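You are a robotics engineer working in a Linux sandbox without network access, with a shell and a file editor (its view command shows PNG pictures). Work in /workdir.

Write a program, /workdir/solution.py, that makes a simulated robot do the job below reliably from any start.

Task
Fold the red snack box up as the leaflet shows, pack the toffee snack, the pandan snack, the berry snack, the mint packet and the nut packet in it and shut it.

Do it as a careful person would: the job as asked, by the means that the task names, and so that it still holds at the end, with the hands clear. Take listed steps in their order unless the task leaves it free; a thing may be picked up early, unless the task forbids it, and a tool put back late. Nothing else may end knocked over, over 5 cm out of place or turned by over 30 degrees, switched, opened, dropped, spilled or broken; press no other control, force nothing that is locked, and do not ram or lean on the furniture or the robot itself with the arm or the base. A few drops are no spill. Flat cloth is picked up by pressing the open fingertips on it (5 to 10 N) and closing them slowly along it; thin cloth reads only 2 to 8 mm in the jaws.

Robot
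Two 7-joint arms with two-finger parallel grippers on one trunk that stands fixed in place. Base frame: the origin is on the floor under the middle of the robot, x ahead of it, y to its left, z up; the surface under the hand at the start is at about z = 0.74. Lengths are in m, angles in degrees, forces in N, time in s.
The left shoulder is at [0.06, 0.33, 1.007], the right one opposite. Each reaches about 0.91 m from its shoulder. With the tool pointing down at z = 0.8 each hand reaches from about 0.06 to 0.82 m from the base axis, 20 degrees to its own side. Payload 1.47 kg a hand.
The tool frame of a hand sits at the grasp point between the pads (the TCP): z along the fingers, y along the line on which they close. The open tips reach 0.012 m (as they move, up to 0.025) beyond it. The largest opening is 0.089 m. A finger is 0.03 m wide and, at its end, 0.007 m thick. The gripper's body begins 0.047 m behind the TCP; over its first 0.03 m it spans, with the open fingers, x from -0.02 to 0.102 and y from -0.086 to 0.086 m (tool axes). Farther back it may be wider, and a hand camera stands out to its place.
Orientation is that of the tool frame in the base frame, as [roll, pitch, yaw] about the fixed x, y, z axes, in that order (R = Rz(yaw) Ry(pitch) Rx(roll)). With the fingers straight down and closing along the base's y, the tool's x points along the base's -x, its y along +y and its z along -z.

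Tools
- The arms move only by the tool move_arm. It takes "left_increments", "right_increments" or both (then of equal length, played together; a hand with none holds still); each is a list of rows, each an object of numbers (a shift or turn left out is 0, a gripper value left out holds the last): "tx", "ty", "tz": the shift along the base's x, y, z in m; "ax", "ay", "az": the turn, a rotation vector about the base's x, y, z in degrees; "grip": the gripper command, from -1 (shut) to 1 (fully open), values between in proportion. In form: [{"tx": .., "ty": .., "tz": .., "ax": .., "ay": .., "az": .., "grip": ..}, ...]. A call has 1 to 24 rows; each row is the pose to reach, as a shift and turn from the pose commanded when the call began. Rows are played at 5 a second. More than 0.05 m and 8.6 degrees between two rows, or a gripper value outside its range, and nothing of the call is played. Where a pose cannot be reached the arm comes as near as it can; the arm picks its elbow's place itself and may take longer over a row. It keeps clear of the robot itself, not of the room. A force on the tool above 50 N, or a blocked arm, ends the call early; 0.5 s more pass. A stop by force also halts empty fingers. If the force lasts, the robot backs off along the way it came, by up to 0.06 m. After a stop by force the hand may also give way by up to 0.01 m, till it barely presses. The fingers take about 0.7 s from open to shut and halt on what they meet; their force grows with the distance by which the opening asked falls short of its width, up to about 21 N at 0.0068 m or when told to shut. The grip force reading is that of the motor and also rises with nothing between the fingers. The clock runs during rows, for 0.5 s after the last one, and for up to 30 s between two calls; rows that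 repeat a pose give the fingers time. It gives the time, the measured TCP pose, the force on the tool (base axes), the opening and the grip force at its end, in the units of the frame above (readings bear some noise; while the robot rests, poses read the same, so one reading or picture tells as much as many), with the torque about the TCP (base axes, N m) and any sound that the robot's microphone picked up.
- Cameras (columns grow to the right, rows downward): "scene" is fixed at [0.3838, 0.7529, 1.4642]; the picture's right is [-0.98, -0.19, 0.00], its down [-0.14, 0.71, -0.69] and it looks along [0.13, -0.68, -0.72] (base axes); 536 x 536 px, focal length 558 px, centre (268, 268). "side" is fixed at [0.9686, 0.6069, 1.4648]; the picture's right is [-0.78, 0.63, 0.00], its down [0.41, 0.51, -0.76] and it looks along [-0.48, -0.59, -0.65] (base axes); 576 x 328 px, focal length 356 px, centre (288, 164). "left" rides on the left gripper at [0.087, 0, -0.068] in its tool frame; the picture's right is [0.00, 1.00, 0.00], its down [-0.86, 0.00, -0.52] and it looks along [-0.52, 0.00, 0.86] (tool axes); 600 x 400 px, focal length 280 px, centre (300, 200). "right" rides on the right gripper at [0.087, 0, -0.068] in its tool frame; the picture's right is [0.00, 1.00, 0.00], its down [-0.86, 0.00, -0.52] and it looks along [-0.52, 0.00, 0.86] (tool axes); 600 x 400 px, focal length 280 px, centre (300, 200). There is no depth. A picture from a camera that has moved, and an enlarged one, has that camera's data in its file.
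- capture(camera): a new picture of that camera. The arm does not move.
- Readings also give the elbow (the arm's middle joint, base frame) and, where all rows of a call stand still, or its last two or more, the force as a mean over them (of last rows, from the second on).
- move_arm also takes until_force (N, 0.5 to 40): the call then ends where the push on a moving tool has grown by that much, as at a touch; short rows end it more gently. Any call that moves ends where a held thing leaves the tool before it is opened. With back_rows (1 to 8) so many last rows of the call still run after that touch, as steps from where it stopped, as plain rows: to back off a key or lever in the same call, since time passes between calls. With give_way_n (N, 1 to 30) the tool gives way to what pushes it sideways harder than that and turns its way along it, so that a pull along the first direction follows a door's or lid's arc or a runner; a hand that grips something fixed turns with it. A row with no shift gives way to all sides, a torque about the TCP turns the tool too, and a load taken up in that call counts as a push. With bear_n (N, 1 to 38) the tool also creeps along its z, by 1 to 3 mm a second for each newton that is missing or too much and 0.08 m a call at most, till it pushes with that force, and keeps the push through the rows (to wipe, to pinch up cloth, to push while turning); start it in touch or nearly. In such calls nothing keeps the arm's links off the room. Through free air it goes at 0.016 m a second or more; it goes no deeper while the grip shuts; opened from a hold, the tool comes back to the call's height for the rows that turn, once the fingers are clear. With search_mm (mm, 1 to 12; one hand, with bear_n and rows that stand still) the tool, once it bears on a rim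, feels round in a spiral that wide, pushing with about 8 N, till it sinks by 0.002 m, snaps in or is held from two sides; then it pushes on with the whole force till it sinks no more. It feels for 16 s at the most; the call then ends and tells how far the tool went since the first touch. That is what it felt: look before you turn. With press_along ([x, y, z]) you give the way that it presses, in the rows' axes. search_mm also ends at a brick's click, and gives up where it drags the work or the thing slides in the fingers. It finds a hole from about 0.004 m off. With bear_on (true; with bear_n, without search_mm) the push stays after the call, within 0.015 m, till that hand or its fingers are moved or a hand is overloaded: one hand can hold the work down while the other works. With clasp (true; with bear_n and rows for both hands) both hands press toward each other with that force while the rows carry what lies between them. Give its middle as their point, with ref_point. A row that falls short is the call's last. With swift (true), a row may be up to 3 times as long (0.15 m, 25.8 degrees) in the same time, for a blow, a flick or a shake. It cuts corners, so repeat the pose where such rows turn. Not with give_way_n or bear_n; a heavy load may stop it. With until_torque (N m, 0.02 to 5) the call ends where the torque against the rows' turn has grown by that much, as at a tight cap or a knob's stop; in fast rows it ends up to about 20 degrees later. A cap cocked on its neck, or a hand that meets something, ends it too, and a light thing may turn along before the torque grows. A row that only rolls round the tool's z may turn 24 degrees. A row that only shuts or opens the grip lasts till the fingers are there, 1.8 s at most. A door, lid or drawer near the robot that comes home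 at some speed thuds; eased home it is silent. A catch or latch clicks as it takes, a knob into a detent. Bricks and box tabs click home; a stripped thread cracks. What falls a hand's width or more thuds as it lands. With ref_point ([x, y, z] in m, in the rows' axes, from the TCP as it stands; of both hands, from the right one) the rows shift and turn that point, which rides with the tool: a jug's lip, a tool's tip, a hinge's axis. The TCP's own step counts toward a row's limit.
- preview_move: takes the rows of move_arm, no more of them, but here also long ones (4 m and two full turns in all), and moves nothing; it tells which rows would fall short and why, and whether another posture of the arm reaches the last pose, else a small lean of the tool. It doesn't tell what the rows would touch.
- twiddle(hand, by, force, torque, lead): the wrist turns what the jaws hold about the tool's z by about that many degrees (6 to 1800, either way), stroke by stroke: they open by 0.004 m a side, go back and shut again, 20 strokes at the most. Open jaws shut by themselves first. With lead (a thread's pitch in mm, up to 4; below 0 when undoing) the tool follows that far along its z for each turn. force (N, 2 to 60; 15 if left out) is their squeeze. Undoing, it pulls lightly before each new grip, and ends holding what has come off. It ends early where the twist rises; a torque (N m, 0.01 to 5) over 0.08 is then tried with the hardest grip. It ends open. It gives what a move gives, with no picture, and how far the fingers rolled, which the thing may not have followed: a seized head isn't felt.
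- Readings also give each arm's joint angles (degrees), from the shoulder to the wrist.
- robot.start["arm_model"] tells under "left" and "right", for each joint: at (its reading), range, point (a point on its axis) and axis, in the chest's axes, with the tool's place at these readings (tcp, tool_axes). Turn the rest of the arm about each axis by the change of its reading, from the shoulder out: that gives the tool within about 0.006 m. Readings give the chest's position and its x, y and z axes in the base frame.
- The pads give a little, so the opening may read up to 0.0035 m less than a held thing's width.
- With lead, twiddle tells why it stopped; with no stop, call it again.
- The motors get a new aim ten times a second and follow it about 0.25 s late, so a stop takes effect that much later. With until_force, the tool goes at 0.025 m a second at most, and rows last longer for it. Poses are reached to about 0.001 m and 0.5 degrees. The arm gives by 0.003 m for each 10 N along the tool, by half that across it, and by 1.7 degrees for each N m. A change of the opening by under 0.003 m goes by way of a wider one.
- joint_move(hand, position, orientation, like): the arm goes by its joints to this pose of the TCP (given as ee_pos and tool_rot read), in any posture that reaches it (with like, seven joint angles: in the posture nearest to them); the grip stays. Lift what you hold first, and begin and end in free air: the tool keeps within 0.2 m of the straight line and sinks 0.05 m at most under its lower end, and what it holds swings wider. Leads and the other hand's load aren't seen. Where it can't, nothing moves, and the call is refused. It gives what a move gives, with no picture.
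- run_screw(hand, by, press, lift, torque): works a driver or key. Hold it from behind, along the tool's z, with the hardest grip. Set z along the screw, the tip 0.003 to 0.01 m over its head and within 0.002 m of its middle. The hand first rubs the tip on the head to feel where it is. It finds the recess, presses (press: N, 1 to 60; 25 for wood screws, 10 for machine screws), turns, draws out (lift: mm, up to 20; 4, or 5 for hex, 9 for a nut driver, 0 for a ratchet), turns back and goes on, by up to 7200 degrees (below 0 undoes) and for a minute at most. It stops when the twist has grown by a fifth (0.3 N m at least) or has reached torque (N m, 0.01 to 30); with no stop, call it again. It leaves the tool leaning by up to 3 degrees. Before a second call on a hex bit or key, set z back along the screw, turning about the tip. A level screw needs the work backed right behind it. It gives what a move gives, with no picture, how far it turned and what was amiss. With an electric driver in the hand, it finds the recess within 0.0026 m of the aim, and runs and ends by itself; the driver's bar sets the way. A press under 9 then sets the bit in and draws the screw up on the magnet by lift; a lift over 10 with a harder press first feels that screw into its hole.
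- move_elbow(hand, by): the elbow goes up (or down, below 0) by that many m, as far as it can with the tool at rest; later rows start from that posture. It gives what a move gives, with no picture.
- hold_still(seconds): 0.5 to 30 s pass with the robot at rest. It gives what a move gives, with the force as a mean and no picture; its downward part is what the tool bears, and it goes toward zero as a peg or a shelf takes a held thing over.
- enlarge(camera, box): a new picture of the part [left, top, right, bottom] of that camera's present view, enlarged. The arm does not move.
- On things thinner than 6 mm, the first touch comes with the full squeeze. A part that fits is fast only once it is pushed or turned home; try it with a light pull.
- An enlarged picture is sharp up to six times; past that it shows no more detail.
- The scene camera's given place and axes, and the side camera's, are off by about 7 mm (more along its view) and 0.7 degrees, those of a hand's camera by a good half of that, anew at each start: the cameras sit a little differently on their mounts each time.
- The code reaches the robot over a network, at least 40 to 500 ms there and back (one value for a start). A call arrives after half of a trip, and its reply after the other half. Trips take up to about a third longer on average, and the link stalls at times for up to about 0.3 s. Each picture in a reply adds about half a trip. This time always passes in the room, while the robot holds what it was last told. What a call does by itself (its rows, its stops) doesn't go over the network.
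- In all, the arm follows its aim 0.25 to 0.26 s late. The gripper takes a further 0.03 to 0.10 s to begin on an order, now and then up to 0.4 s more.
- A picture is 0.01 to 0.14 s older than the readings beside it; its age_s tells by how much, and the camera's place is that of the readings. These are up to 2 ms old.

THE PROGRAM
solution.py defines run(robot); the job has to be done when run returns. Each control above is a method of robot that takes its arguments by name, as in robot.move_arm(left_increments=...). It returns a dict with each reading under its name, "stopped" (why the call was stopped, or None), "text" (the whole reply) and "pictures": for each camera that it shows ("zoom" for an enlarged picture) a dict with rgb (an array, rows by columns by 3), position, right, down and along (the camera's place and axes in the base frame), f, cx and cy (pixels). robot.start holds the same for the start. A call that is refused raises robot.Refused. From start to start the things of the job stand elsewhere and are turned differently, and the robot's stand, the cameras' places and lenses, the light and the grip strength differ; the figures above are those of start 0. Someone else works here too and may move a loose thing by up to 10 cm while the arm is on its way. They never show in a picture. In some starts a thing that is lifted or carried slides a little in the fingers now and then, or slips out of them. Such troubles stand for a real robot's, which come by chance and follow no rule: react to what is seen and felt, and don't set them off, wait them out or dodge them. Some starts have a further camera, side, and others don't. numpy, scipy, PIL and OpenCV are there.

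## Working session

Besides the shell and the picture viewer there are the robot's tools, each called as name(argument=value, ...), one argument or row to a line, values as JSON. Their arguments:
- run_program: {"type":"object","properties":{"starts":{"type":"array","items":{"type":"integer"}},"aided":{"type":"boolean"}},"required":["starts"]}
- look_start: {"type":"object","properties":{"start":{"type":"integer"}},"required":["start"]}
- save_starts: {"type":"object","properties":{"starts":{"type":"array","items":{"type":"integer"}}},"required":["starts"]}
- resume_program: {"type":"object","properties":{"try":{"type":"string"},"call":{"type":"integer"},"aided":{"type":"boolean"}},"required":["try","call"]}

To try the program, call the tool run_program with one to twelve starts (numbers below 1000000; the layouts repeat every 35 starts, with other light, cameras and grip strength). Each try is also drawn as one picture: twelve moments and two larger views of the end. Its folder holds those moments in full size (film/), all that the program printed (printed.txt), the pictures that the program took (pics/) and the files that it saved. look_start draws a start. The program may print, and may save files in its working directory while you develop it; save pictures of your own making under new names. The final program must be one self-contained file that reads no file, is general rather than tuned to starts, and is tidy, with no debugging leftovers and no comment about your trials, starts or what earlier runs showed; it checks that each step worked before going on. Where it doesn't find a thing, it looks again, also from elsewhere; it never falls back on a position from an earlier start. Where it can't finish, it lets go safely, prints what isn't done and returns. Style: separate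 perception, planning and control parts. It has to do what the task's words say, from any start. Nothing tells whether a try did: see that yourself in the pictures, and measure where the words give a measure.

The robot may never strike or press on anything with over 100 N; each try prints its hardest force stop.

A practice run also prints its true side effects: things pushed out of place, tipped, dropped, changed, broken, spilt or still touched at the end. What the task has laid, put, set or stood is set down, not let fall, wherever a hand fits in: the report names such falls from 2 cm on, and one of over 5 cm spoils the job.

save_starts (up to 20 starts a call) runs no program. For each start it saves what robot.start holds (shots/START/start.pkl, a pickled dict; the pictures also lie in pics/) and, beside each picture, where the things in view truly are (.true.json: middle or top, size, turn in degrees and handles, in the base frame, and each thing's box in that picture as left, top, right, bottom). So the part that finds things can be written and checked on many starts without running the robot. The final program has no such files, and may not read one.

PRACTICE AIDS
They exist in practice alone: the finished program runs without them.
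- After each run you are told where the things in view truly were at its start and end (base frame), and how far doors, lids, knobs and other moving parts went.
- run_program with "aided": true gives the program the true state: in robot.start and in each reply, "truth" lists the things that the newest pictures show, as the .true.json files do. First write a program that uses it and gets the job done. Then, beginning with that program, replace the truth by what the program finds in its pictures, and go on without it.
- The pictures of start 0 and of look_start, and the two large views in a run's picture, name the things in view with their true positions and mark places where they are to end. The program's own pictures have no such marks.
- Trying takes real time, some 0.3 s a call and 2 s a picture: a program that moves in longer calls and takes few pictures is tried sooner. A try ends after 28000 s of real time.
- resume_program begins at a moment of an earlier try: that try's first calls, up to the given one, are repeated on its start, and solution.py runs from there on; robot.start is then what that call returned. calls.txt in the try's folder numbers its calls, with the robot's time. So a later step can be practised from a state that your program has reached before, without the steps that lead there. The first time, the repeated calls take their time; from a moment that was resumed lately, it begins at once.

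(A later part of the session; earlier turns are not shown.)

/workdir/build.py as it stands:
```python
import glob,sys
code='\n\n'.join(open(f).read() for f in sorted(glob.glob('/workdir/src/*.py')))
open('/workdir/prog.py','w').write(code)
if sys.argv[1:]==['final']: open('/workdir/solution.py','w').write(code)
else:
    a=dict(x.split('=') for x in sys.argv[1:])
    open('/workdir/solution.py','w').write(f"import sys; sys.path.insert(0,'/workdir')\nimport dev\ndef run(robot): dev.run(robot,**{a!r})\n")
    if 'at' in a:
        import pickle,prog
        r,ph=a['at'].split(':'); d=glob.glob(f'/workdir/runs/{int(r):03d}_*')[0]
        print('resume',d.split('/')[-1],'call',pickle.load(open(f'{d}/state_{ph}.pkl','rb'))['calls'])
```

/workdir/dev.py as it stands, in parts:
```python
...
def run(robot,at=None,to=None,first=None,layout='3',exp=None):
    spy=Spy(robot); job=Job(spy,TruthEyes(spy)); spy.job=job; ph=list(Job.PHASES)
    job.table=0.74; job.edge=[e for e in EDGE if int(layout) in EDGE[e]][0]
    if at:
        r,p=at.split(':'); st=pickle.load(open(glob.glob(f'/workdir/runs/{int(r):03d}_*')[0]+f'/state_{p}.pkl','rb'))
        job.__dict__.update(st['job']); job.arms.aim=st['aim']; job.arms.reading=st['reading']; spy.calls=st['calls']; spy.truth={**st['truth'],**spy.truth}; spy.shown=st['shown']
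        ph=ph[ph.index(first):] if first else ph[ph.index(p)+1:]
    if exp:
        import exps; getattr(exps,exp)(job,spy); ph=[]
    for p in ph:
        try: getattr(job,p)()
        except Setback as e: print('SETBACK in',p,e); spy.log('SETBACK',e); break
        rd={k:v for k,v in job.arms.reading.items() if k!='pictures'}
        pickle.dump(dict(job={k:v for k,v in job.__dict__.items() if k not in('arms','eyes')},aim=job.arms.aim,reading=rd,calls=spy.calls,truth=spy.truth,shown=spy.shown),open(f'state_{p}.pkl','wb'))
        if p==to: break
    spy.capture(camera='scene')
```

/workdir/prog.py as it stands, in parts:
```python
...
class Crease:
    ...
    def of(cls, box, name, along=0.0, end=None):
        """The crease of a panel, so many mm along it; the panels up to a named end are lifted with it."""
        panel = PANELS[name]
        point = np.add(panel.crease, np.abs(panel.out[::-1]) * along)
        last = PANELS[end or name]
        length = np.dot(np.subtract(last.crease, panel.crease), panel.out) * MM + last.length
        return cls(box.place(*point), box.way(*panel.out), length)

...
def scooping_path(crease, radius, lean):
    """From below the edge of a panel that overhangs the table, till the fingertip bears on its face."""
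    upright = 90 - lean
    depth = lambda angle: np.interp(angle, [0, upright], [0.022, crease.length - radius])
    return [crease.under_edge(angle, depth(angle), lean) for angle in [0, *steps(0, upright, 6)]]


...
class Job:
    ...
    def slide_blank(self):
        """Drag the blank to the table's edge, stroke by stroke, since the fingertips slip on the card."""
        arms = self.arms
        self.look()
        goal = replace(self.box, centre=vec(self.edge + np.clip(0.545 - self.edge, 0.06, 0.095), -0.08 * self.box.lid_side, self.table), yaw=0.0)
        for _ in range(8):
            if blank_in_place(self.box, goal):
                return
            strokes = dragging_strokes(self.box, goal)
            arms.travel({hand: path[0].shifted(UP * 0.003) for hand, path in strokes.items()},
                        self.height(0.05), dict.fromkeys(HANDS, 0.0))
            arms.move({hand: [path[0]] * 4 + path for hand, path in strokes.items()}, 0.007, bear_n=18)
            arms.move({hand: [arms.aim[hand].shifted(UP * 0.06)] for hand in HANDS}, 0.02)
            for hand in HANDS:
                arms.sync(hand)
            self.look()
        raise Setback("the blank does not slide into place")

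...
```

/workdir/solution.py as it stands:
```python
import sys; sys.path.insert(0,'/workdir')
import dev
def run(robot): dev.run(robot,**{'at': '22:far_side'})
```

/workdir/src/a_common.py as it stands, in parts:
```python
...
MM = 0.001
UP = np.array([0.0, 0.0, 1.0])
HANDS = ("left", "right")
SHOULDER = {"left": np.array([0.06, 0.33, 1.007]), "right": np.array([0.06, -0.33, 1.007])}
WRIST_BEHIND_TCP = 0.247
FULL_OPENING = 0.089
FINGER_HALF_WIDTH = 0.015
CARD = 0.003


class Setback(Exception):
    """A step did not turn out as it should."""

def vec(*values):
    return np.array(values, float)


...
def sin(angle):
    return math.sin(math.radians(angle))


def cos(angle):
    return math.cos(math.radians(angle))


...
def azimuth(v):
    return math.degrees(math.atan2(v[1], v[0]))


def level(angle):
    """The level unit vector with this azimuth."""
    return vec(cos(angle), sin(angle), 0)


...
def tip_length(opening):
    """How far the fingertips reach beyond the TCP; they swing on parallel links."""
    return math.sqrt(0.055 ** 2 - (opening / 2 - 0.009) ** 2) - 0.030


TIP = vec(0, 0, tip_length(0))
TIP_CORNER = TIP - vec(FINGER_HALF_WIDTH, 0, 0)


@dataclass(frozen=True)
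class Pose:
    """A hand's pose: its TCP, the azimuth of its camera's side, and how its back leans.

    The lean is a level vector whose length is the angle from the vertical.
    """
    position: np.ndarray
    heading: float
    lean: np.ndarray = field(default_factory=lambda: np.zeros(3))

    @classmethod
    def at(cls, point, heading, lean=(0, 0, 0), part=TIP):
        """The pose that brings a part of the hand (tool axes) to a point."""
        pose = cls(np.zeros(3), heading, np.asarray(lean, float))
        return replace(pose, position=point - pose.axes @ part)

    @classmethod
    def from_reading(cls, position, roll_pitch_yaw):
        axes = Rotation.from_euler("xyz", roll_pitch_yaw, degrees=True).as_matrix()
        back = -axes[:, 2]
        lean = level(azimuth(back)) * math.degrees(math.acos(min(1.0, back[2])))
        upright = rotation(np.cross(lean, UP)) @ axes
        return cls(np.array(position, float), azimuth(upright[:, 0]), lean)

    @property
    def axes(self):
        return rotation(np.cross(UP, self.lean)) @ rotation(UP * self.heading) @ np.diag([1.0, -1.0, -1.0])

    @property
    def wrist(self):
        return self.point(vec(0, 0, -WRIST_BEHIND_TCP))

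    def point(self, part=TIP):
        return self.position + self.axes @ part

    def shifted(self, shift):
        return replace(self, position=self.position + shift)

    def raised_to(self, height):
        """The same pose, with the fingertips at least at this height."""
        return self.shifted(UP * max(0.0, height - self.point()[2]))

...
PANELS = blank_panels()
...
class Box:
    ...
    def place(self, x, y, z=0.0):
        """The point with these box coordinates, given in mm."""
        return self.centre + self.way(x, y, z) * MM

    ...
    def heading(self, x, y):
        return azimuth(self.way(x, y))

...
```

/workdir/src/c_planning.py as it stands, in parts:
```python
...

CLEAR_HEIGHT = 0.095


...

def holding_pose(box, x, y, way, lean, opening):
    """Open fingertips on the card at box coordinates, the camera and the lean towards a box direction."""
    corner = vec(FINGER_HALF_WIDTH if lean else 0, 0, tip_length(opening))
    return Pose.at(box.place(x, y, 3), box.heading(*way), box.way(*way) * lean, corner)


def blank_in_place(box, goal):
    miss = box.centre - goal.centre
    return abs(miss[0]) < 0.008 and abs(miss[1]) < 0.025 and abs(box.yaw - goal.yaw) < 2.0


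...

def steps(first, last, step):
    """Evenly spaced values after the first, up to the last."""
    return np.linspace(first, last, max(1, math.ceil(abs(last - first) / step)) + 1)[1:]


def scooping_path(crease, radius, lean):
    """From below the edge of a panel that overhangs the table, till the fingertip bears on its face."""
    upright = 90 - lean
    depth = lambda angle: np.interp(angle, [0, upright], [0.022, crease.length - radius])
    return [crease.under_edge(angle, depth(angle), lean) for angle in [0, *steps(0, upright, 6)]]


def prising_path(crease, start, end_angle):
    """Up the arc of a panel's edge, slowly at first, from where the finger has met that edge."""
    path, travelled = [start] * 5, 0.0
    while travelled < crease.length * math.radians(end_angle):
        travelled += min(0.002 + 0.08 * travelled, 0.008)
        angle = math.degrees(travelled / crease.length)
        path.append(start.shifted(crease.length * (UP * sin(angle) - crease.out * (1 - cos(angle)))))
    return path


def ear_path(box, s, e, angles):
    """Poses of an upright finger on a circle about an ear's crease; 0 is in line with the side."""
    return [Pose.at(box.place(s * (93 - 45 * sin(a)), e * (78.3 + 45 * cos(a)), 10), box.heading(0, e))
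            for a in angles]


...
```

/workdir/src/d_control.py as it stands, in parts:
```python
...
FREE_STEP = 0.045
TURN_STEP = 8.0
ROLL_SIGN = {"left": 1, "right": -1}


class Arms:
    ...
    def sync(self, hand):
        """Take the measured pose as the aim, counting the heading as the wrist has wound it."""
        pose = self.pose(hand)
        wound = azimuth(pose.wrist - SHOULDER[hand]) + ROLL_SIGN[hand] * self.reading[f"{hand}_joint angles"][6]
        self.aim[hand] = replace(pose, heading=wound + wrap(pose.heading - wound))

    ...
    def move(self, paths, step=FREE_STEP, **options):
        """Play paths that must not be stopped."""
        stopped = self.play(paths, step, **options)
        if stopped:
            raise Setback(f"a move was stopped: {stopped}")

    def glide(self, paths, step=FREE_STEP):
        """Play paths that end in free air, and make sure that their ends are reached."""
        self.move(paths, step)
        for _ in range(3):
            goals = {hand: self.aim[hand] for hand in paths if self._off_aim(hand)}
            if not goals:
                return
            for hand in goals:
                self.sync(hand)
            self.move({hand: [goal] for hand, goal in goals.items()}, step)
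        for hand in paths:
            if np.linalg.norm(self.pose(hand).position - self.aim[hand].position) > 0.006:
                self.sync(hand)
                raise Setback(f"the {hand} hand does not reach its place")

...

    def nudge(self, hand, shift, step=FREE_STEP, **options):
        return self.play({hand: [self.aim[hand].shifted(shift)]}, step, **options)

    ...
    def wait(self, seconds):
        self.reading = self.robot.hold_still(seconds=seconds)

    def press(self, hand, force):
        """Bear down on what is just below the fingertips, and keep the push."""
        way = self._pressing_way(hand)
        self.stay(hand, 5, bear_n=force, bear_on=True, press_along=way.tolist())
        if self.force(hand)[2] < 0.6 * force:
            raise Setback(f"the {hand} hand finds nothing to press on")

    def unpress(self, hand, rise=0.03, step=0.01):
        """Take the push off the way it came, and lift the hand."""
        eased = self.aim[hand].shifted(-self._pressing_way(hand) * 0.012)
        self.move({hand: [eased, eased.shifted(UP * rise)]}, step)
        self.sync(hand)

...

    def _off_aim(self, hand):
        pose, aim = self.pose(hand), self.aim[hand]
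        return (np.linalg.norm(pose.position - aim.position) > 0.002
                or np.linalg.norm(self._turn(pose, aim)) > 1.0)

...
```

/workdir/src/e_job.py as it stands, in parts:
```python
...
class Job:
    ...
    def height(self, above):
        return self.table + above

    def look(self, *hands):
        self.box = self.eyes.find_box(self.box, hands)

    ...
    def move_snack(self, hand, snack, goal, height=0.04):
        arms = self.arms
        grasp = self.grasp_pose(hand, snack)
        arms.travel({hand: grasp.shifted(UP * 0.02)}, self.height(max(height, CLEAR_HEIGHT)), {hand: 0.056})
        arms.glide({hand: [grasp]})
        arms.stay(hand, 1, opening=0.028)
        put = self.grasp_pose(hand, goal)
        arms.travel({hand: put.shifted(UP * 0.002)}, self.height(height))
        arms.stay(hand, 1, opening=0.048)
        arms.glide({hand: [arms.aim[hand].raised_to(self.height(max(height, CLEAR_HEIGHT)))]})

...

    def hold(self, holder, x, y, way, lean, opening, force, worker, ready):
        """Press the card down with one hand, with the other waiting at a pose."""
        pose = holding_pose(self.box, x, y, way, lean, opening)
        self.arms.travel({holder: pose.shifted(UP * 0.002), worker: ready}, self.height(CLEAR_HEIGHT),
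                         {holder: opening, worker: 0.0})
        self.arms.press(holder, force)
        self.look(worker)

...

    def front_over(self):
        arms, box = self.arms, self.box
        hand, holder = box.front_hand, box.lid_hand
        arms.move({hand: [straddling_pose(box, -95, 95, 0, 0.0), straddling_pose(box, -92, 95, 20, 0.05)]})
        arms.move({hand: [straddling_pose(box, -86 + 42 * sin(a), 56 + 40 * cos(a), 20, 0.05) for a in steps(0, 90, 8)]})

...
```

View /workdir/pics/a.jpg

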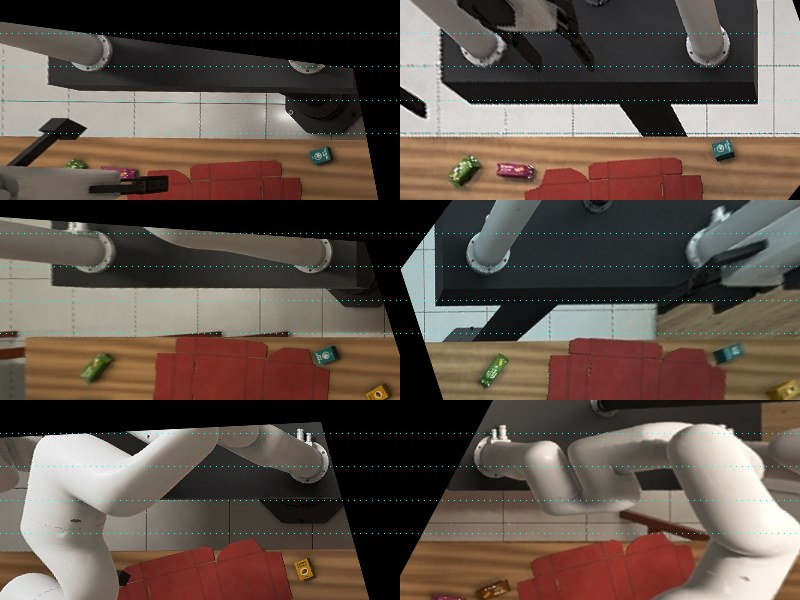

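```bash
cd /workdir; python - <<'E'
s=open('src/d_control.py').read()
a=s.index("    def glide(self"); b=s.index("    def nudge(self")
s=s[:a]+'''    def glide(self, paths, step=FREE_STEP, within=0.004):
        """Play paths that end in free air, and make sure that their ends are reached."""
        self.move(paths, step)
        for _ in range(3):
            goals = {hand: self.aim[hand] for hand in paths if self._off_aim(hand, within)}
            if not goals:
                return
            for hand in goals:
                self.sync(hand)
            self.move({hand: [goal] for hand, goal in goals.items()}, step)
        for hand in paths:
            if np.linalg.norm(self.pose(hand).position - self.aim[hand].position) > within + 0.004:
                self.sync(hand)
                raise Setback(f"the {hand} hand does not reach its place")

    def travel(self, goals, height, openings=None, within=0.004):
        """Go up to a height, across and down to the goals."""
        openings = openings or {}
        self.glide({hand: [self.aim[hand].raised_to(height), (goal.raised_to(height), openings.get(hand)), goal]
                    for hand, goal in goals.items()}, within=within)

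    def regroup(self, goals, height, openings):
        """Take both hands to new goals; they turn only while they are well apart."""
        routes = routes_apart(self.aim, goals, height)
        self.glide({hand: [route[0], *((pose, openings.get(hand)) for pose in route[1:])]
                    for hand, route in routes.items()})

'''+s[b:]
s=s.replace("def _off_aim(self, hand):","def _off_aim(self, hand, within):").replace("aim.position) > 0.002\n","aim.position) > within\n")
open('src/d_control.py','w').write(s)

s=open('src/c_planning.py').read()
a=s.index("def holding_pose("); b=s.index("def blank_in_place")
s=s[:a]+'''def routes_apart(starts, goals, height):
    """Routes for both hands: up, out to their own sides, round to the new attitude, in and down."""
    middle = np.mean([goal.position[1] for goal in goals.values()])
    routes = {}
    for hand, side in SIDE.items():
        start, goal = starts[hand].raised_to(height), goals[hand].raised_to(height)
        out = lambda pose: pose.shifted(vec(0, side * max(0.0, 0.16 - side * (pose.position[1] - middle)), 0))
        routes[hand] = [start, out(start), out(goal), goal, goals[hand]]
    return routes


def holding_pose(box, hand, x, y, lean, opening):
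    """Spread fingertips on the card at box coordinates; the hand faces and leans to its own side."""
    way = box.way(0, 1 if hand == box.lid_hand else -1)
    corner = vec(FINGER_HALF_WIDTH if lean else 0, 0, tip_length(opening))
    return Pose.at(box.place(x, y, 3), azimuth(way), way * lean, corner)


'''+s[b:]
a=s.index("@dataclass(frozen=True)\nclass Crease"); b=s.index("def steps(")
s=s[:a]+'''@dataclass(frozen=True)
class Crease:
    """A level crease, and the shut fingers that work its panel in the upright plane across it."""
    origin: np.ndarray
    out: np.ndarray
    length: float
    heading: float
    corner: np.ndarray

    @classmethod
    def of(cls, box, name, along=0.0, end=None, heading=None):
        """The crease of a panel, so many mm along it; the panels up to a named end are lifted with it.

        The fingers push with their narrow side, or with their back if a heading along the crease is given.
        """
        panel, last = PANELS[name], PANELS[end or name]
        origin = box.place(*np.add(panel.crease, np.abs(panel.out[::-1]) * along))
        length = np.dot(np.subtract(last.crease, panel.crease), panel.out) * MM + last.length
        out = box.way(*panel.out)
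        if heading is None:
            return cls(origin, out, length, azimuth(out), TIP - vec(FINGER_HALF_WIDTH, 0, 0))
        return cls(origin, out, length, heading, TIP + vec(0, FINGER_THICKNESS * out @ level(heading + 90), 0))

    def finger(self, out, up, lean=0.0):
        return Pose.at(self.origin + self.out * out + UP * up, self.heading, self.out * lean, self.corner)

    def coordinates(self, pose):
        offset = pose.point(self.corner) - self.origin
        return offset @ self.out, offset[2]

    @staticmethod
    def underside(angle, radius):
        return radius * cos(angle) + CARD / 2 * sin(angle), radius * sin(angle) + CARD / 2 * (1 - cos(angle))

    def on_face(self, angle, radius, lean=0.0):
        """The fingertip's corner on the outer face of the panel, folded by an angle."""
        return self.finger(*self.underside(angle, radius), lean)


'''+s[b:]
a=s.index("def scooping_path("); b=s.index("def prising_path(")
s=s[:a]+'''def scooping_path(crease, radius, lean):
    """From below the edge of a panel that overhangs the table, till the fingertip bears on its face.

    The edge rests on the rib along the finger's back.
    """
    path = []
    for angle in [0, *steps(0, 90 - lean, 6)]:
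        depth = np.interp(angle, [0, 90 - lean], [0.028, crease.length - radius])
        out, up = crease.underside(angle, crease.length)
        path.append(crease.finger(out - depth * sin(lean) + FINGER_RIB * cos(lean),
                                  up - depth * cos(lean) - FINGER_RIB * sin(lean), lean))
    return path


'''+s[b:]
s=s.replace("CLEAR_HEIGHT = 0.095\n","CLEAR_HEIGHT = 0.085\n")
open('src/c_planning.py','w').write(s)

s=open('src/a_common.py').read()
s=s.replace("FINGER_HALF_WIDTH = 0.015\n","FINGER_HALF_WIDTH = 0.015\nFINGER_THICKNESS = 0.0065\nFINGER_RIB = 0.0065\n").replace("TIP_CORNER = TIP - vec(FINGER_HALF_WIDTH, 0, 0)\n","")
s=s.replace('HANDS = ("left", "right")\n','HANDS = ("left", "right")\nSIDE = {"left": 1, "right": -1}\n')
open('src/a_common.py','w').write(s)
s=open('src/d_control.py').read().replace('ROLL_SIGN = {"left": 1, "right": -1}\n','').replace('ROLL_SIGN','SIDE'); open('src/d_control.py','w').write(s)

s=open('src/e_job.py').read()
a=s.index("    def hold(self"); b=s.index("    def front_over(self")
s=s[:a]+'''    def hold(self, holder, x, y, lean, opening, force, ready):
        """Press the card down with one hand, with the other waiting at a pose."""
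        worker = other(holder)
        pose = holding_pose(self.box, holder, x, y, lean, opening)
        self.arms.regroup({holder: pose.shifted(UP * 0.003), worker: ready}, self.height(CLEAR_HEIGHT),
                          {holder: opening, worker: 0.0})
        self.arms.press(holder, force)
        self.look(worker)

    def scoop(self, hand, crease, radius, lean=20):
        """Raise a panel that overhangs the table's edge."""
        path = scooping_path(crease, radius, lean)
        self.arms.glide({hand: [path[0].shifted(crease.out * 0.014 + UP * 0.05), path[0].shifted(crease.out * 0.014)]},
                        within=0.002)
        self.arms.move({hand: path}, 0.008)

    def prise(self, hand, crease, radius, force, end_angle=50):
        """Raise a panel that lies on the table by the friction of a finger pushed against its edge."""
        arms = self.arms
        arms.glide({hand: [crease.finger(crease.length + 0.007, 0.02, -1), crease.finger(crease.length + 0.007, 0.003, -1)]},
                   within=0.002)
        arms.sync(hand)
        start = crease.finger(crease.length - 0.0035, -0.002, -1)
        arms.move({hand: [crease.finger(crease.length + 0.007, -0.002, -1), start]}, 0.0012)
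        arms.move({hand: prising_path(crease, start, end_angle)}, bear_n=force, press_along=(-crease.out).tolist())
        arms.sync(hand)
        arms.move({hand: [crease.on_face(80, radius)]}, 0.008)
        arms.sync(hand)

    def overfold(self, hand, crease, radius, first, last, leans):
        """Bend a panel past the upright, since the card springs back, and let it return."""
        arms = self.arms
        at = lambda angle: crease.on_face(angle, radius, np.interp(angle, [first, last], leans))
        arms.move({hand: [at(angle) for angle in steps(first, last, 6)]})
        arms.wait(4)
        arms.move({hand: [at(angle) for angle in steps(last, 95, 12)] + [crease.finger(0.035, radius, leans[0])]}, 0.015)
        arms.glide({hand: [arms.aim[hand].raised_to(self.height(CLEAR_HEIGHT))]})

    def near_side(self):
        hand, holder = self.box.lid_hand, self.box.front_hand
        crease = lambda: Crease.of(self.box, "near side", heading=self.box.heading(0, 1))
        self.hold(holder, 35, 0, 20, 0.06, 20, crease().finger(0.07, CLEAR_HEIGHT, 20))
        self.scoop(hand, crease(), 0.037)
        self.overfold(hand, crease(), 0.037, 70, 139, (20, 20))
        self.arms.unpress(holder)

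    def far_side(self):
        hand, holder = self.box.front_hand, self.box.lid_hand
        crease = lambda: Crease.of(self.box, "far side")
        self.hold(holder, -15, 0, 20, 0.05, 30, crease().finger(0.06, CLEAR_HEIGHT))
        self.prise(hand, crease(), 0.04, 13)
        self.overfold(hand, crease(), 0.04, 80, 137, (0, 15))
        self.arms.unpress(holder)

    def ears(self, e):
        arms = self.arms
        hand, holder = (self.box.lid_hand, self.box.front_hand)[::e]
        self.hold(holder, 0, -160 * e, 0, FULL_OPENING, 15,
                  ear_path(self.box, -1, e, [-50])[0].raised_to(self.height(CLEAR_HEIGHT)))
        for s in (-1, 1):
            path = ear_path(self.box, s, e, [-55, *steps(-55, 127, 10)])
            arms.travel({hand: path[0]}, self.height(0.08))
            arms.move({hand: path})
            arms.wait(3)
            arms.move({hand: ear_path(self.box, s, e, steps(127, 45, 15))})
            arms.glide({hand: [arms.aim[hand].raised_to(self.height(0.08))]})
        arms.unpress(holder)

    def front_ears(self):
        self.ears(-1)

    def back_ears(self):
        self.ears(1)

    def front_up(self):
        arms = self.arms
        hand, holder = self.box.front_hand, self.box.lid_hand
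        crease = lambda: Crease.of(self.box, "front wall", end="inner wall")
        self.hold(holder, 0, 35, 20, 0.05, 25, crease().finger(0.12, CLEAR_HEIGHT))
        self.prise(hand, crease(), 0.095, 8)
        arms.move({hand: [crease().on_face(88, 0.095)]}, 0.008)

'''+s[b:]
s=s.replace("arms.glide({hand: [grasp]})","arms.glide({hand: [grasp]}, within=0.002)")
open('src/e_job.py','w').write(s)
s=open('src/a_common.py').read().replace("def vec(*values)",'def other(hand):\n    return "right" if hand == "left" else "left"\n\n\ndef vec(*values)'); open('src/a_common.py','w').write(s)
E
python build.py at=22:slide_blank to=front_down; python -c "import dev"
```

```text
resume 022_start3 call 31
```

resume_program(
  try="022_start3",
  call=31,
  aided=true,
)

```text
start 3: the program ran to its end; ended at 245 s after 88 calls; force stops 0; side effects: none; picture: runs/024_start3/film.png
truly, at the start (base frame, m): red snack box middle [0.57, -0.011, 0.741], turned 8.0 degrees; toffee snack middle [0.435, -0.213, 0.749], turned -6.0 degrees; red snack box inside top [0.57, -0.009, 0.743], turned 8.0 degrees; pandan snack middle [0.514, -0.358, 0.749], turned -91.0 degrees; berry snack middle [0.667, -0.256, 0.749], turned 157.0 degrees; mint packet middle [0.499, 0.465, 0.749], turned 154.0 degrees; nut packet middle [0.58, 0.44, 0.75], turned 95.0 degrees; red snack box left front ear middle [0.469, -0.134, 0.741], turned to -0.0 degrees (shut 90.0, open 0.0); red snack box left lid wing middle [0.432, 0.186, 0.741], turned to 0.0 degrees (shut 90.0, open 0.0); red snack box left back ear middle [0.437, 0.079, 0.741], turned to 0.0 degrees (shut 90.0, open 0.0); red snack box left side middle [0.453, -0.028, 0.741], turned to 0.0 degrees (shut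 90.0, open 0.0); red snack box wall top middle [0.59, -0.147, 0.741], turned to -0.0 degrees (shut 90.0, open 0.0); red snack box inner wall middle [0.595, -0.176, 0.741], turned to -0.0 degrees (shut 90.0, open 0.0); red snack box front wall middle [0.586, -0.118, 0.741], turned to -0.0 degrees (shut 90.0, open 0.0); red snack box lid middle [0.539, 0.198, 0.741], turned to 0.0 degrees (shut 90.0, open 0.0); red snack box back wall middle [0.554, 0.097, 0.741], turned to -0.0 degrees (shut 90.0, open 0.0)
truly, at the end (base frame, m): red snack box middle [0.466, -0.081, 0.741], turned 0.0 degrees; toffee snack middle [0.658, -0.36, 0.749], turned -89.0 degrees; red snack box inside top [0.466, -0.079, 0.743], turned 0.0 degrees; pandan snack middle [0.501, -0.43, 0.749], turned -90.0 degrees; berry snack middle [0.667, -0.256, 0.749], turned 157.0 degrees; mint packet middle [0.499, 0.465, 0.749], turned 154.0 degrees; nut packet middle [0.58, 0.44, 0.75], turned 95.0 degrees; red snack box right back ear middle [0.539, 0.002, 0.776], turned to 81.3 degrees (shut 90.0, open 0.0); red snack box left back ear middle [0.395, 0.001, 0.776], turned to 83.5 degrees (shut 90.0, open 0.0); red snack box right front ear middle [0.538, -0.162, 0.776], turned to 83.4 degrees (shut 90.0, open 0.0); red snack box left front ear middle [0.395, -0.162, 0.776], turned to 84.4 degrees (shut 90.0, open 0.0); red snack box back wall middle [0.466, 0.028, 0.742], turned to 0.0 degrees (shut 90.0, open 0.0); red snack box front wall middle [0.466, -0.189, 0.744], turned to 5.6 degrees (shut 90.0, open 0.0); red snack box right side middle [0.566, -0.081, 0.767], turned to 71.5 degrees (shut 90.0, open 0.0); red snack box left side middle [0.367, -0.081, 0.767], turned to 72.5 degrees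 (shut 90.0, open 0.0); red snack box wall top middle [0.466, -0.218, 0.747], turned to -0.9 degrees (shut 90.0, open 0.0)
truly, parts that move: red snack box left front ear turns from 90 (shut) to 0 (open) degrees: -0 at the start, -0 to 147.8 on the way, 84.4 at the end; red snack box left lid wing turns from 90 (shut) to 0 (open) degrees: 0 at the start, 0 to 0.4 on the way, 0.3 at the end; red snack box left back ear turns from 90 (shut) to 0 (open) degrees: 0 at the start, 0 to 147.3 on the way, 83.5 at the end; red snack box left side turns from 90 (shut) to 0 (open) degrees: 0 at the start, 0 to 132.5 on the way, 72.5 at the end; red snack box wall top turns from 90 (shut) to 0 (open) degrees: -0 at the start, -1 to 1 on the way, -0.9 at the end; red snack box inner wall turns from 90 (shut) to 0 (open) degrees: -0 at the start, -0.6 to 0.5 on the way, -0.6 at the end; red snack box front wall turns from 90 (shut) to 0 (open) degrees: -0 at the start, -0.4 to 5.6 on the way, 5.6 at the end; red snack box lid turns from 90 (shut) to 0 (open) degrees: 0 at the start, 0 to 0.1 on the way, 0 at the end
```

```bash
cd /workdir; cat > tr.py <<'E'
import sys,glob,re
d=sorted(glob.glob('/workdir/runs/*_start*'))[-1] if len(sys.argv)<2 or sys.argv[1]=='-' else glob.glob(f'/workdir/runs/{int(sys.argv[1]):03d}_*')[0]
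a=int(sys.argv[2]) if len(sys.argv)>2 else 0; b=int(sys.argv[3]) if len(sys.argv)>3 else 9999
prev={}
for l in open(d+'/trace.txt'):
    l=l.rstrip(); m=re.match(r'\d+',l)
    if m and not a<=int(m.group())<=b: continue
    if re.search(r'capture \w+$',l): continue
    def cut(m):
        p=[float(x) for x in m.group(2).split(',')]; q=prev.get(m.group(1)); prev[m.group(1)]=p
        if q and max(abs(x-y) for x,y in zip(p,q))<1.6 and 'f(' in m.group() and abs(float(m.group().split(',')[-1][:-1]))>12: return ''
        return m.group()
    l=re.sub(r' ([LR])\(([^)]*)\)(w\d+)?(f\([^)]*\))?',cut,l)
    l=re.sub(r'^(\d+) (\S*\.)?(\w+\.\w+)',r'\1 \3',l).replace('stopped in ','').replace('the commanded pose','')
    print(l[:230])
E
python tr.py
```

```text
32 regroup.glide t62 L(-168,-2,83.6)f(0.2,-1.5,0.3) R(35,12,9.1)w60
33 press.stay t63
36 scoop.glide t66 L(-161,-3,-31.2)
37 scoop.glide t67 L(-161,-0,-31.0)
38 near_side.scoop t70 L(-119,0,31.9)f(-2.4,-1.7,-2.9) ls=69
39 near_side.overfold t74 L(-72,-0,27.8)f(-2.9,0.4,1.3) ls=132
40 overfold.wait t78 L(-71,-0,27.9)f(-3.0,-0.4,0.3)
41 near_side.overfold t80 L(-132,-1,37.0) ls=76
42 overfold.glide t82 L(-131,-1,87.4)
43 near_side.unpress t83 R(36,12,17.6)w59 STOP row 5 (right hand): the held thing left the tool; 
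44 near_side.unpress t85 R(38,15,50.7)w59
45 regroup.glide t91 L(-16,-17,51.3)w50 R(168,5,86.3)
46 regroup.glide t92 L(-14,-18,14.1)w50 R(168,4,86.5)
47 regroup.glide t93 L(-14,-14,11.0)w50 R(167,-1,85.3)
48 press.stay t95 L(-15,-13,7.3)w53f(-4.3,4.0,32.0)
51 prise.glide t97 R(165,-2,2.7)
52 prise.glide t99 R(166,-1,2.4)
53 far_side.prise t102 R(159,-1,0.4)f(5.7,0.1,2.2)
54 far_side.prise t107 R(139,-1,42.9)f(7.1,-0.8,1.1) rs=52
55 far_side.prise t108 R(111,1,37.1)f(2.8,-0.4,-0.7) rs=86
56 far_side.overfold t111 R(79,-0,29.2)f(1.2,-0.1,2.5) rs=132
57 overfold.wait t116 R(79,-0,28.9)f(2.0,1.0,2.9)
58 far_side.overfold t118 R(141,1,40.9) rs=76
59 overfold.glide t119 R(143,-2,87.6)
60 far_side.unpress t121 L(-19,-11,12.0)w50 STOP row 5 (left hand): the held thing left the tool;  i
61 far_side.unpress t123 L(-13,-16,52.0)w50
62 regroup.glide t128 L(-1,159,6.4)w89 R(-125,-111,85.3)
63 regroup.glide t130 R(-127,-107,86.3)
64 press.stay t131 L(-2,161,2.7)w89f(-0.3,1.6,15.8)
67 travel.glide t134 L(-0,161,2.7)w89f(-0.2,0.4,14.7) R(-130,-103,11.8)
68 front_ears.ears t139 R(-58,-50,10.6) lfe=148 ls=78
69 ears.wait t142
70 front_ears.ears t144 R(-62,-108,11.8) lfe=85 ls=71
71 ears.glide t146 R(-61,-108,80.6)
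72 travel.glide t148 R(131,-102,11.9)
73 front_ears.ears t153 R(56,-48,13.4) rfe=146
74 ears.wait t157
75 front_ears.ears t159 R(59,-107,12.2) rfe=84 rs=71
76 ears.glide t160 R(61,-107,82.4)
77 ears.unpress t162 L(-1,160,34.4)w89
78 regroup.glide t165 L(-129,106,83.4) R(-3,-160,7.2)w89
79 press.stay t166 R(-4,-160,2.7)w89f(-2.0,-0.3,14.6)
82 travel.glide t169 L(-132,104,9.9)
83 back_ears.ears t174 L(-59,52,11.3) lbe=147 ls=75
84 ears.wait t178
85 back_ears.ears t180 L(-63,111,11.5) lbe=84 ls=72
86 ears.glide t181 L(-62,111,81.2)
87 travel.glide t184 L(129,106,8.6)
88 back_ears.ears t188 L(55,53,10.3) rbe=143
89 ears.wait t192
90 back_ears.ears t194 L(61,112,11.2) rbe=81
91 ears.glide t196 L(63,113,82.2)
92 ears.glide t196 L(61,109,79.6)
93 ears.unpress t198 R(-2,-161,37.0)w89
94 regroup.glide t201 L(-1,19,8.7)w50 R(-2,-216,86.9)
95 press.stay t204
98 prise.glide t206 R(-1,-213,2.6)
99 prise.glide t207 R(0,-215,3.1)
100 front_up.prise t210 R(-0,-207,0.2)f(-0.1,-1.3,3.4)
101 front_up.prise t216 R(0,-178,74.7) F=6
102 front_up.prise t217 R(-0,-160,86.1)
103 front_up.prise t219 R(-1,-116,95.1)
104 front_up t220 R(1,-101,96.7)
105 front_over t224 R(1,-114,86.1)w50
106 front_over t227 R(2,-67,45.8)w50
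107 front_down t229 R(1,-65,36.5)w46
108 front_down t231 R(1,-69,27.9)w39
109 front_down t232 R(0,-72,23.2)w30
110 front_down t234 R(0,-76,20.6)w21
111 front_down t235 R(-0,-78,16.8)w20
112 front_down.stay t236 R(0,-77,17.9)
113 front_down.wait t238
114 front_down.stay t239 R(-0,-77,17.8)w30
115 front_down.glide t241 R(0,-79,84.0)w30
116 front_down.unpress t242 L(-1,21,14.6)w49 STOP row 5 (left hand): the held thing left the tool;  i
117 front_down.unpress t244 L(2,19,49.7)w49
```

```bash
cd /workdir; cat > exps.py <<'E'
from prog import *
def front(job,spy):
    a=job.arms; hand,holder='right','left'
    crease=lambda: Crease.of(job.box,"front wall",end="inner wall")
    job.hold(holder,0,35,20,0.05,25,crease().finger(0.12,CLEAR_HEIGHT)); c=crease()
    pic=spy.start.get('pictures')
    for F in (8,12):
        a.glide({hand:[c.finger(c.length+0.007,0.02,-1),c.finger(c.length+0.007,0.003,-1)]},within=0.002); a.sync(hand)
        start=c.finger(c.length-0.0035,-0.002,-1)
        a.move({hand:[c.finger(c.length+0.007,-0.002,-1),start]},0.0012)
        spy.enlarge(camera='side',box=[190,60,400,180])
        P=prising_path(c,start,12)
        for part in (P[:5],P[5:7],P[7:9],P[9:11],P[11:]):
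            a.move({hand:part},bear_n=F,press_along=(-c.out).tolist())
        a.sync(hand); a.nudge(hand,c.out*0.03,0.01); a.sync(hand)
E
python build.py at=24:back_ears exp=front
```

```text
resume 024_start3 call 93
```

resume_program(
  try="024_start3",
  call=93,
  aided=true,
)

```text
start 3: the program ran to its end; ended at 234 s after 24 calls; force stops 0; side effects: snack box is still touched; picture: runs/025_start3/film.png
truly, at the start (base frame, m): red snack box middle [0.57, -0.011, 0.741], turned 8.0 degrees; toffee snack middle [0.435, -0.213, 0.749], turned -6.0 degrees; red snack box inside top [0.57, -0.009, 0.743], turned 8.0 degrees; pandan snack middle [0.514, -0.358, 0.749], turned -91.0 degrees; berry snack middle [0.667, -0.256, 0.749], turned 157.0 degrees; mint packet middle [0.499, 0.465, 0.749], turned 154.0 degrees; nut packet middle [0.58, 0.44, 0.75], turned 95.0 degrees; red snack box left front ear middle [0.469, -0.134, 0.741], turned to -0.0 degrees (shut 90.0, open 0.0); red snack box left lid wing middle [0.432, 0.186, 0.741], turned to 0.0 degrees (shut 90.0, open 0.0); red snack box left back ear middle [0.437, 0.079, 0.741], turned to 0.0 degrees (shut 90.0, open 0.0); red snack box left side middle [0.453, -0.028, 0.741], turned to 0.0 degrees (shut 90.0, open 0.0); red snack box wall top middle [0.59, -0.147, 0.741], turned to -0.0 degrees (shut 90.0, open 0.0); red snack box inner wall middle [0.595, -0.176, 0.741], turned to -0.0 degrees (shut 90.0, open 0.0); red snack box front wall middle [0.586, -0.118, 0.741], turned to -0.0 degrees (shut 90.0, open 0.0); red snack box lid middle [0.539, 0.198, 0.741], turned to 0.0 degrees (shut 90.0, open 0.0); red snack box back wall middle [0.554, 0.097, 0.741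], turned to -0.0 degrees (shut 90.0, open 0.0)
truly, at the end (base frame, m): red snack box middle [0.466, -0.08, 0.741], turned 0.0 degrees; toffee snack middle [0.658, -0.36, 0.749], turned -89.0 degrees; red snack box inside top [0.466, -0.078, 0.743], turned 0.0 degrees; pandan snack middle [0.501, -0.43, 0.749], turned -90.0 degrees; berry snack middle [0.667, -0.256, 0.749], turned 157.0 degrees; mint packet middle [0.499, 0.465, 0.749], turned 154.0 degrees; nut packet middle [0.58, 0.44, 0.75], turned 95.0 degrees; red snack box inner wall middle [0.466, -0.247, 0.742], turned to 0.5 degrees (shut 90.0, open 0.0); red snack box back wall middle [0.467, 0.028, 0.741], turned to 0.1 degrees (shut 90.0, open 0.0); red snack box left back ear middle [0.395, 0.002, 0.775], turned to 83.5 degrees (shut 90.0, open 0.0); red snack box right back ear middle [0.539, 0.002, 0.776], turned to 81.3 degrees (shut 90.0, open 0.0); red snack box wall top middle [0.466, -0.218, 0.742], turned to 0.3 degrees (shut 90.0, open 0.0); red snack box left side middle [0.367, -0.079, 0.767], turned to 72.5 degrees (shut 90.0, open 0.0); red snack box right side middle [0.566, -0.08, 0.767], turned to 71.5 degrees (shut 90.0, open 0.0); red snack box front wall middle [0.466, -0.188, 0.741], turned to -0.0 degrees (shut 90.0, open 0.0); red snack box left front ear middle [0.394, -0.161, 0.776], turned to 84.4 degrees (shut 90.0, open 0.0)
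truly, parts that move: red snack box left front ear turns from 90 (shut) to 0 (open) degrees: -0 at the start, -0 to 147.8 on the way, 84.4 at the end; red snack box left lid wing turns from 90 (shut) to 0 (open) degrees: 0 at the start, 0 to 0.4 on the way, 0.3 at the end; red snack box left back ear turns from 90 (shut) to 0 (open) degrees: 0 at the start, 0 to 147.3 on the way, 83.5 at the end; red snack box left side turns from 90 (shut) to 0 (open) degrees: 0 at the start, 0 to 132.5 on the way, 72.5 at the end; red snack box wall top turns from 90 (shut) to 0 (open) degrees: -0 at the start, -0.1 to 7.8 on the way, 0.3 at the end; red snack box inner wall turns from 90 (shut) to 0 (open) degrees: -0 at the start, -0 to 7.3 on the way, 0.5 at the end; red snack box front wall turns from 90 (shut) to 0 (open) degrees: -0 at the start, -0.4 to 6.8 on the way, -0 at the end; red snack box lid turns from 90 (shut) to 0 (open) degrees: 0 at the start, 0 to 0.1 on the way, 0 at the end
```

```bash
cd /workdir; python tr.py
```

```text
94 regroup.glide t201 L(-1,19,8.5)w50 R(-2,-216,86.5)
95 press.stay t204
98 glide t206 R(-1,-213,2.5)
99 glide t207 R(0,-215,3.6)
100  t211 R(-1,-207,0.3)f(-2.3,-3.9,3.5)
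101  enlarge side
102  t213 R(-1,-207,0.4)f(-0.7,-8.1,4.9)
103  t214 R(-1,-207,2.8)f(0.4,-6.9,0.6)
104  t216 R(-1,-207,7.5)f(0.9,-7.8,0.2) F=3
105  t217 R(-1,-206,13.0)f(0.8,-6.5,-0.3) I=2 T=3
106  t218 R(-1,-204,23.4)f(0.3,-6.5,0.1) I=5 T=6 F=7
107 nudge t219 R(-1,-230,24.7) I=0 T=0 F=0
108 glide t221 R(1,-216,3.2)
109  t224 R(0,-207,0.2)f(-0.5,-4.3,7.3)
110  enlarge side
111  t226 R(0,-207,0.4)f(0.7,-11.8,8.0)
112  t228 R(-0,-207,1.6)f(2.1,-11.3,0.4)
113  t229 R(-0,-206,6.2)f(1.9,-11.1,-0.4) F=2
114  t230 R(-0,-206,11.9)f(1.7,-12.7,1.4) I=4 T=4
115  t232 R(-1,-203,22.6)f(0.6,-10.1,1.1) I=7 T=8 F=5
116 nudge t233 R(-1,-226,22.0) I=0 T=0 F=-0
```

```bash
cd /workdir; python - <<'E'
s=open('src/c_planning.py').read()
s=s.replace('''    corner: np.ndarray

    @classmethod
    def of(cls, box, name, along=0.0, end=None, heading=None):
        """The crease of a panel, so many mm along it; the panels up to a named end are lifted with it.
''','''    corner: np.ndarray
    rib: float

    @classmethod
    def of(cls, box, name, along=0.0, length=None, heading=None):
        """The crease of a panel, so many mm along it; a longer length takes the panels beyond it along.
''').replace('''        panel, last = PANELS[name], PANELS[end or name]
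''','''        panel = PANELS[name]
''').replace('''        length = np.dot(np.subtract(last.crease, panel.crease), panel.out) * MM + last.length
''','''        length = length or panel.length
''').replace("TIP - vec(FINGER_HALF_WIDTH, 0, 0))","TIP - vec(FINGER_HALF_WIDTH, 0, 0), 0.0)").replace('''        return cls(origin, out, length, heading, TIP + vec(0, FINGER_THICKNESS * out @ level(heading + 90), 0))''','''        back = vec(0, FINGER_THICKNESS * out @ level(heading + 90), 0)
        return cls(origin, out, length, heading, TIP + back, FINGER_RIB)''').replace("FINGER_RIB * cos","crease.rib * cos").replace("FINGER_RIB * sin","crease.rib * sin")
s=s.replace('''till the fingertip bears on its face.

    The edge rests on the rib along the finger's back.
    """''','''till the fingertip bears on its face."""''')
open('src/c_planning.py','w').write(s)
s=open('src/e_job.py').read()
s=s.replace("self.edge + np.clip(0.545 - self.edge, 0.06, 0.095)","self.edge + 0.06")
a=s.index("    def front_up(self"); b=s.index("    def front_over(self")
s=s[:a]+'''    def front_up(self):
        arms = self.arms
        hand, holder = self.box.front_hand, self.box.lid_hand
        crease = lambda along: Crease.of(self.box, "front wall", along, length=0.1115)
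        self.hold(holder, 0, 35, 20, 0.05, 25, crease(-84).finger(0.125, CLEAR_HEIGHT, 20))
        self.scoop(hand, crease(-84), 0.095)
        arms.move({hand: [crease(0).on_face(80, 0.095)]}, 0.015)

'''+s[b:]
s=s.replace("self.hold(holder, -15, 0, 20, 0.05, 30","self.hold(holder, -12, 0, 20, 0.05, 30")
open('src/e_job.py','w').write(s)
E
cat > exps.py <<'E'
from prog import *
def shift(job,spy):
    job.slide_blank()
E
python - <<'E'
s=open('/workdir/dev.py').read()
s=s.replace("getattr(exps,exp)(job,spy); ph=[]","getattr(exps,exp)(job,spy); ph=ph if to else []")
open('/workdir/dev.py','w').write(s)
E
python build.py at=24:back_ears exp=shift to=front_down
```

```text
resume 024_start3 call 93
```

resume_program(
  try="024_start3",
  call=93,
  aided=true,
)

```text
start 3: the program crashed; ended at 205 s after 4 calls; force stops 1, the hardest at 50 N; side effects: snack box front is still touched; snack box lid is still touched; picture: runs/026_start3/film.png
truly, at the start (base frame, m): red snack box middle [0.57, -0.011, 0.741], turned 8.0 degrees; toffee snack middle [0.435, -0.213, 0.749], turned -6.0 degrees; red snack box inside top [0.57, -0.009, 0.743], turned 8.0 degrees; pandan snack middle [0.514, -0.358, 0.749], turned -91.0 degrees; berry snack middle [0.667, -0.256, 0.749], turned 157.0 degrees; mint packet middle [0.499, 0.465, 0.749], turned 154.0 degrees; nut packet middle [0.58, 0.44, 0.75], turned 95.0 degrees; red snack box left front ear middle [0.469, -0.134, 0.741], turned to -0.0 degrees (shut 90.0, open 0.0); red snack box left lid wing middle [0.432, 0.186, 0.741], turned to 0.0 degrees (shut 90.0, open 0.0); red snack box left back ear middle [0.437, 0.079, 0.741], turned to 0.0 degrees (shut 90.0, open 0.0); red snack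 box left side middle [0.453, -0.028, 0.741], turned to 0.0 degrees (shut 90.0, open 0.0); red snack box wall top middle [0.59, -0.147, 0.741], turned to -0.0 degrees (shut 90.0, open 0.0); red snack box inner wall middle [0.595, -0.176, 0.741], turned to -0.0 degrees (shut 90.0, open 0.0); red snack box front wall middle [0.586, -0.118, 0.741], turned to -0.0 degrees (shut 90.0, open 0.0); red snack box lid middle [0.539, 0.198, 0.741], turned to 0.0 degrees (shut 90.0, open 0.0); red snack box back wall middle [0.554, 0.097, 0.741], turned to -0.0 degrees (shut 90.0, open 0.0)
truly, at the end (base frame, m): red snack box middle [0.437, -0.08, 0.742], turned 0.0 degrees; toffee snack middle [0.658, -0.36, 0.749], turned -89.0 degrees; red snack box inside top [0.437, -0.078, 0.743], turned 0.0 degrees; pandan snack middle [0.501, -0.43, 0.749], turned -90.0 degrees; berry snack middle [0.667, -0.256, 0.749], turned 157.0 degrees; mint packet middle [0.499, 0.465, 0.749], turned 154.0 degrees; nut packet middle [0.58, 0.44, 0.75], turned 95.0 degrees; red snack box front wall middle [0.436, -0.188, 0.741], turned to 0.1 degrees (shut 90.0, open 0.0); red snack box lid middle [0.437, 0.132, 0.741], turned to 0.2 degrees (shut 90.0, open 0.0); red snack box wall top middle [0.436, -0.218, 0.742], turned to 0.4 degrees (shut 90.0, open 0.0); red snack box inner wall middle [0.436, -0.247, 0.742], turned to 0.4 degrees (shut 90.0, open 0.0); red snack box left front ear middle [0.365, -0.16, 0.776], turned to 84.3 degrees (shut 90.0, open 0.0); red snack box right front ear middle [0.508, -0.162, 0.776], turned to 83.3 degrees (shut 90.0, open 0.0); red snack box back wall middle [0.437, 0.029, 0.742], turned to -0.2 degrees (shut 90.0, open 0.0); red snack box left lid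 wing middle [0.33, 0.135, 0.742], turned to 0.4 degrees (shut 90.0, open 0.0); red snack box lid flap middle [0.438, 0.23, 0.742], turned to 0.7 degrees (shut 90.0, open 0.0)
truly, parts that move: red snack box left front ear turns from 90 (shut) to 0 (open) degrees: -0 at the start, -0 to 84.4 on the way, 84.3 at the end; red snack box left lid wing turns from 90 (shut) to 0 (open) degrees: 0 at the start, 0 to 0.4 on the way, 0.4 at the end; red snack box left back ear turns from 90 (shut) to 0 (open) degrees: 0 at the start, 0 to 83.6 on the way, 83.6 at the end; red snack box left side turns from 90 (shut) to 0 (open) degrees: 0 at the start, 0 to 0 on the way, 0 at the end; red snack box wall top turns from 90 (shut) to 0 (open) degrees: -0 at the start, -0.1 to 0.4 on the way, 0.4 at the end; red snack box inner wall turns from 90 (shut) to 0 (open) degrees: -0 at the start, -0 to 0.4 on the way, 0.4 at the end; red snack box front wall turns from 90 (shut) to 0 (open) degrees: -0 at the start, -0.4 to 0.1 on the way, 0.1 at the end; red snack box lid turns from 90 (shut) to 0 (open) degrees: 0 at the start, 0 to 0.2 on the way, 0.2 at the end
Traceback (most recent call last):
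  File "solution.py", line 3, in run
    def run(robot): dev.run(robot,**{'at': '24:back_ears', 'exp': 'shift', 'to': 'front_down'})
                    ~~~~~~~^^^^^^^^^^^^^^^^^^^^^^^^^^^^^^^^^^^^^^^^^^^^^^^^^^^^^^^^^^^^^^^^^^^^
  File "/workdir/dev.py", line 63, in run
    import exps; getattr(exps,exp)(job,spy); ph=ph if to else []
                 ~~~~~~~~~~~~~~~~~^^^^^^^^^
  File "/workdir/exps.py", line 3, in shift
    job.slide_blank()
    ~~~~~~~~~~~~~~~^^
  File "/workdir/prog.py", line 580, in slide_blank
    arms.move({hand: [path[0]] * 4 + path for hand, path in strokes.items()}, 0.007, bear_n=18)
    ~~~~~~~~~^^^^^^^^^^^^^^^^^^^^^^^^^^^^^^^^^^^^^^^^^^^^^^^^^^^^^^^^^^^^^^^^^^^^^^^^^^^^^^^^^^
  File "/workdir/prog.py", line 430, in move
    raise Setback(f"a move was stopped: {stopped}")
prog.Setback: a move was stopped: stopped in row 13 (left hand): the force on the tool passed its limit at 50 N (the readings are from after the stop); the commanded pose is now the measured one
```

```bash
cd /workdir; python tr.py
```

```text
95 travel.glide t201 L(5,195,3.1)f(-1.8,0.7,3.0) R(6,-104,5.6)
96 travel.glide t202 L(6,200,6.1)
97 slide_blank t205 L(-31,201,3.1) R(-32,-102,3.2)f(1.0,-0.8,0.9) STOP row 13 (left hand): the force on the tool passed its limit at 50 N (t box[0.437, -0.08, 0.742]0/0 | stops so far: 1, the hardest at 50 N
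```

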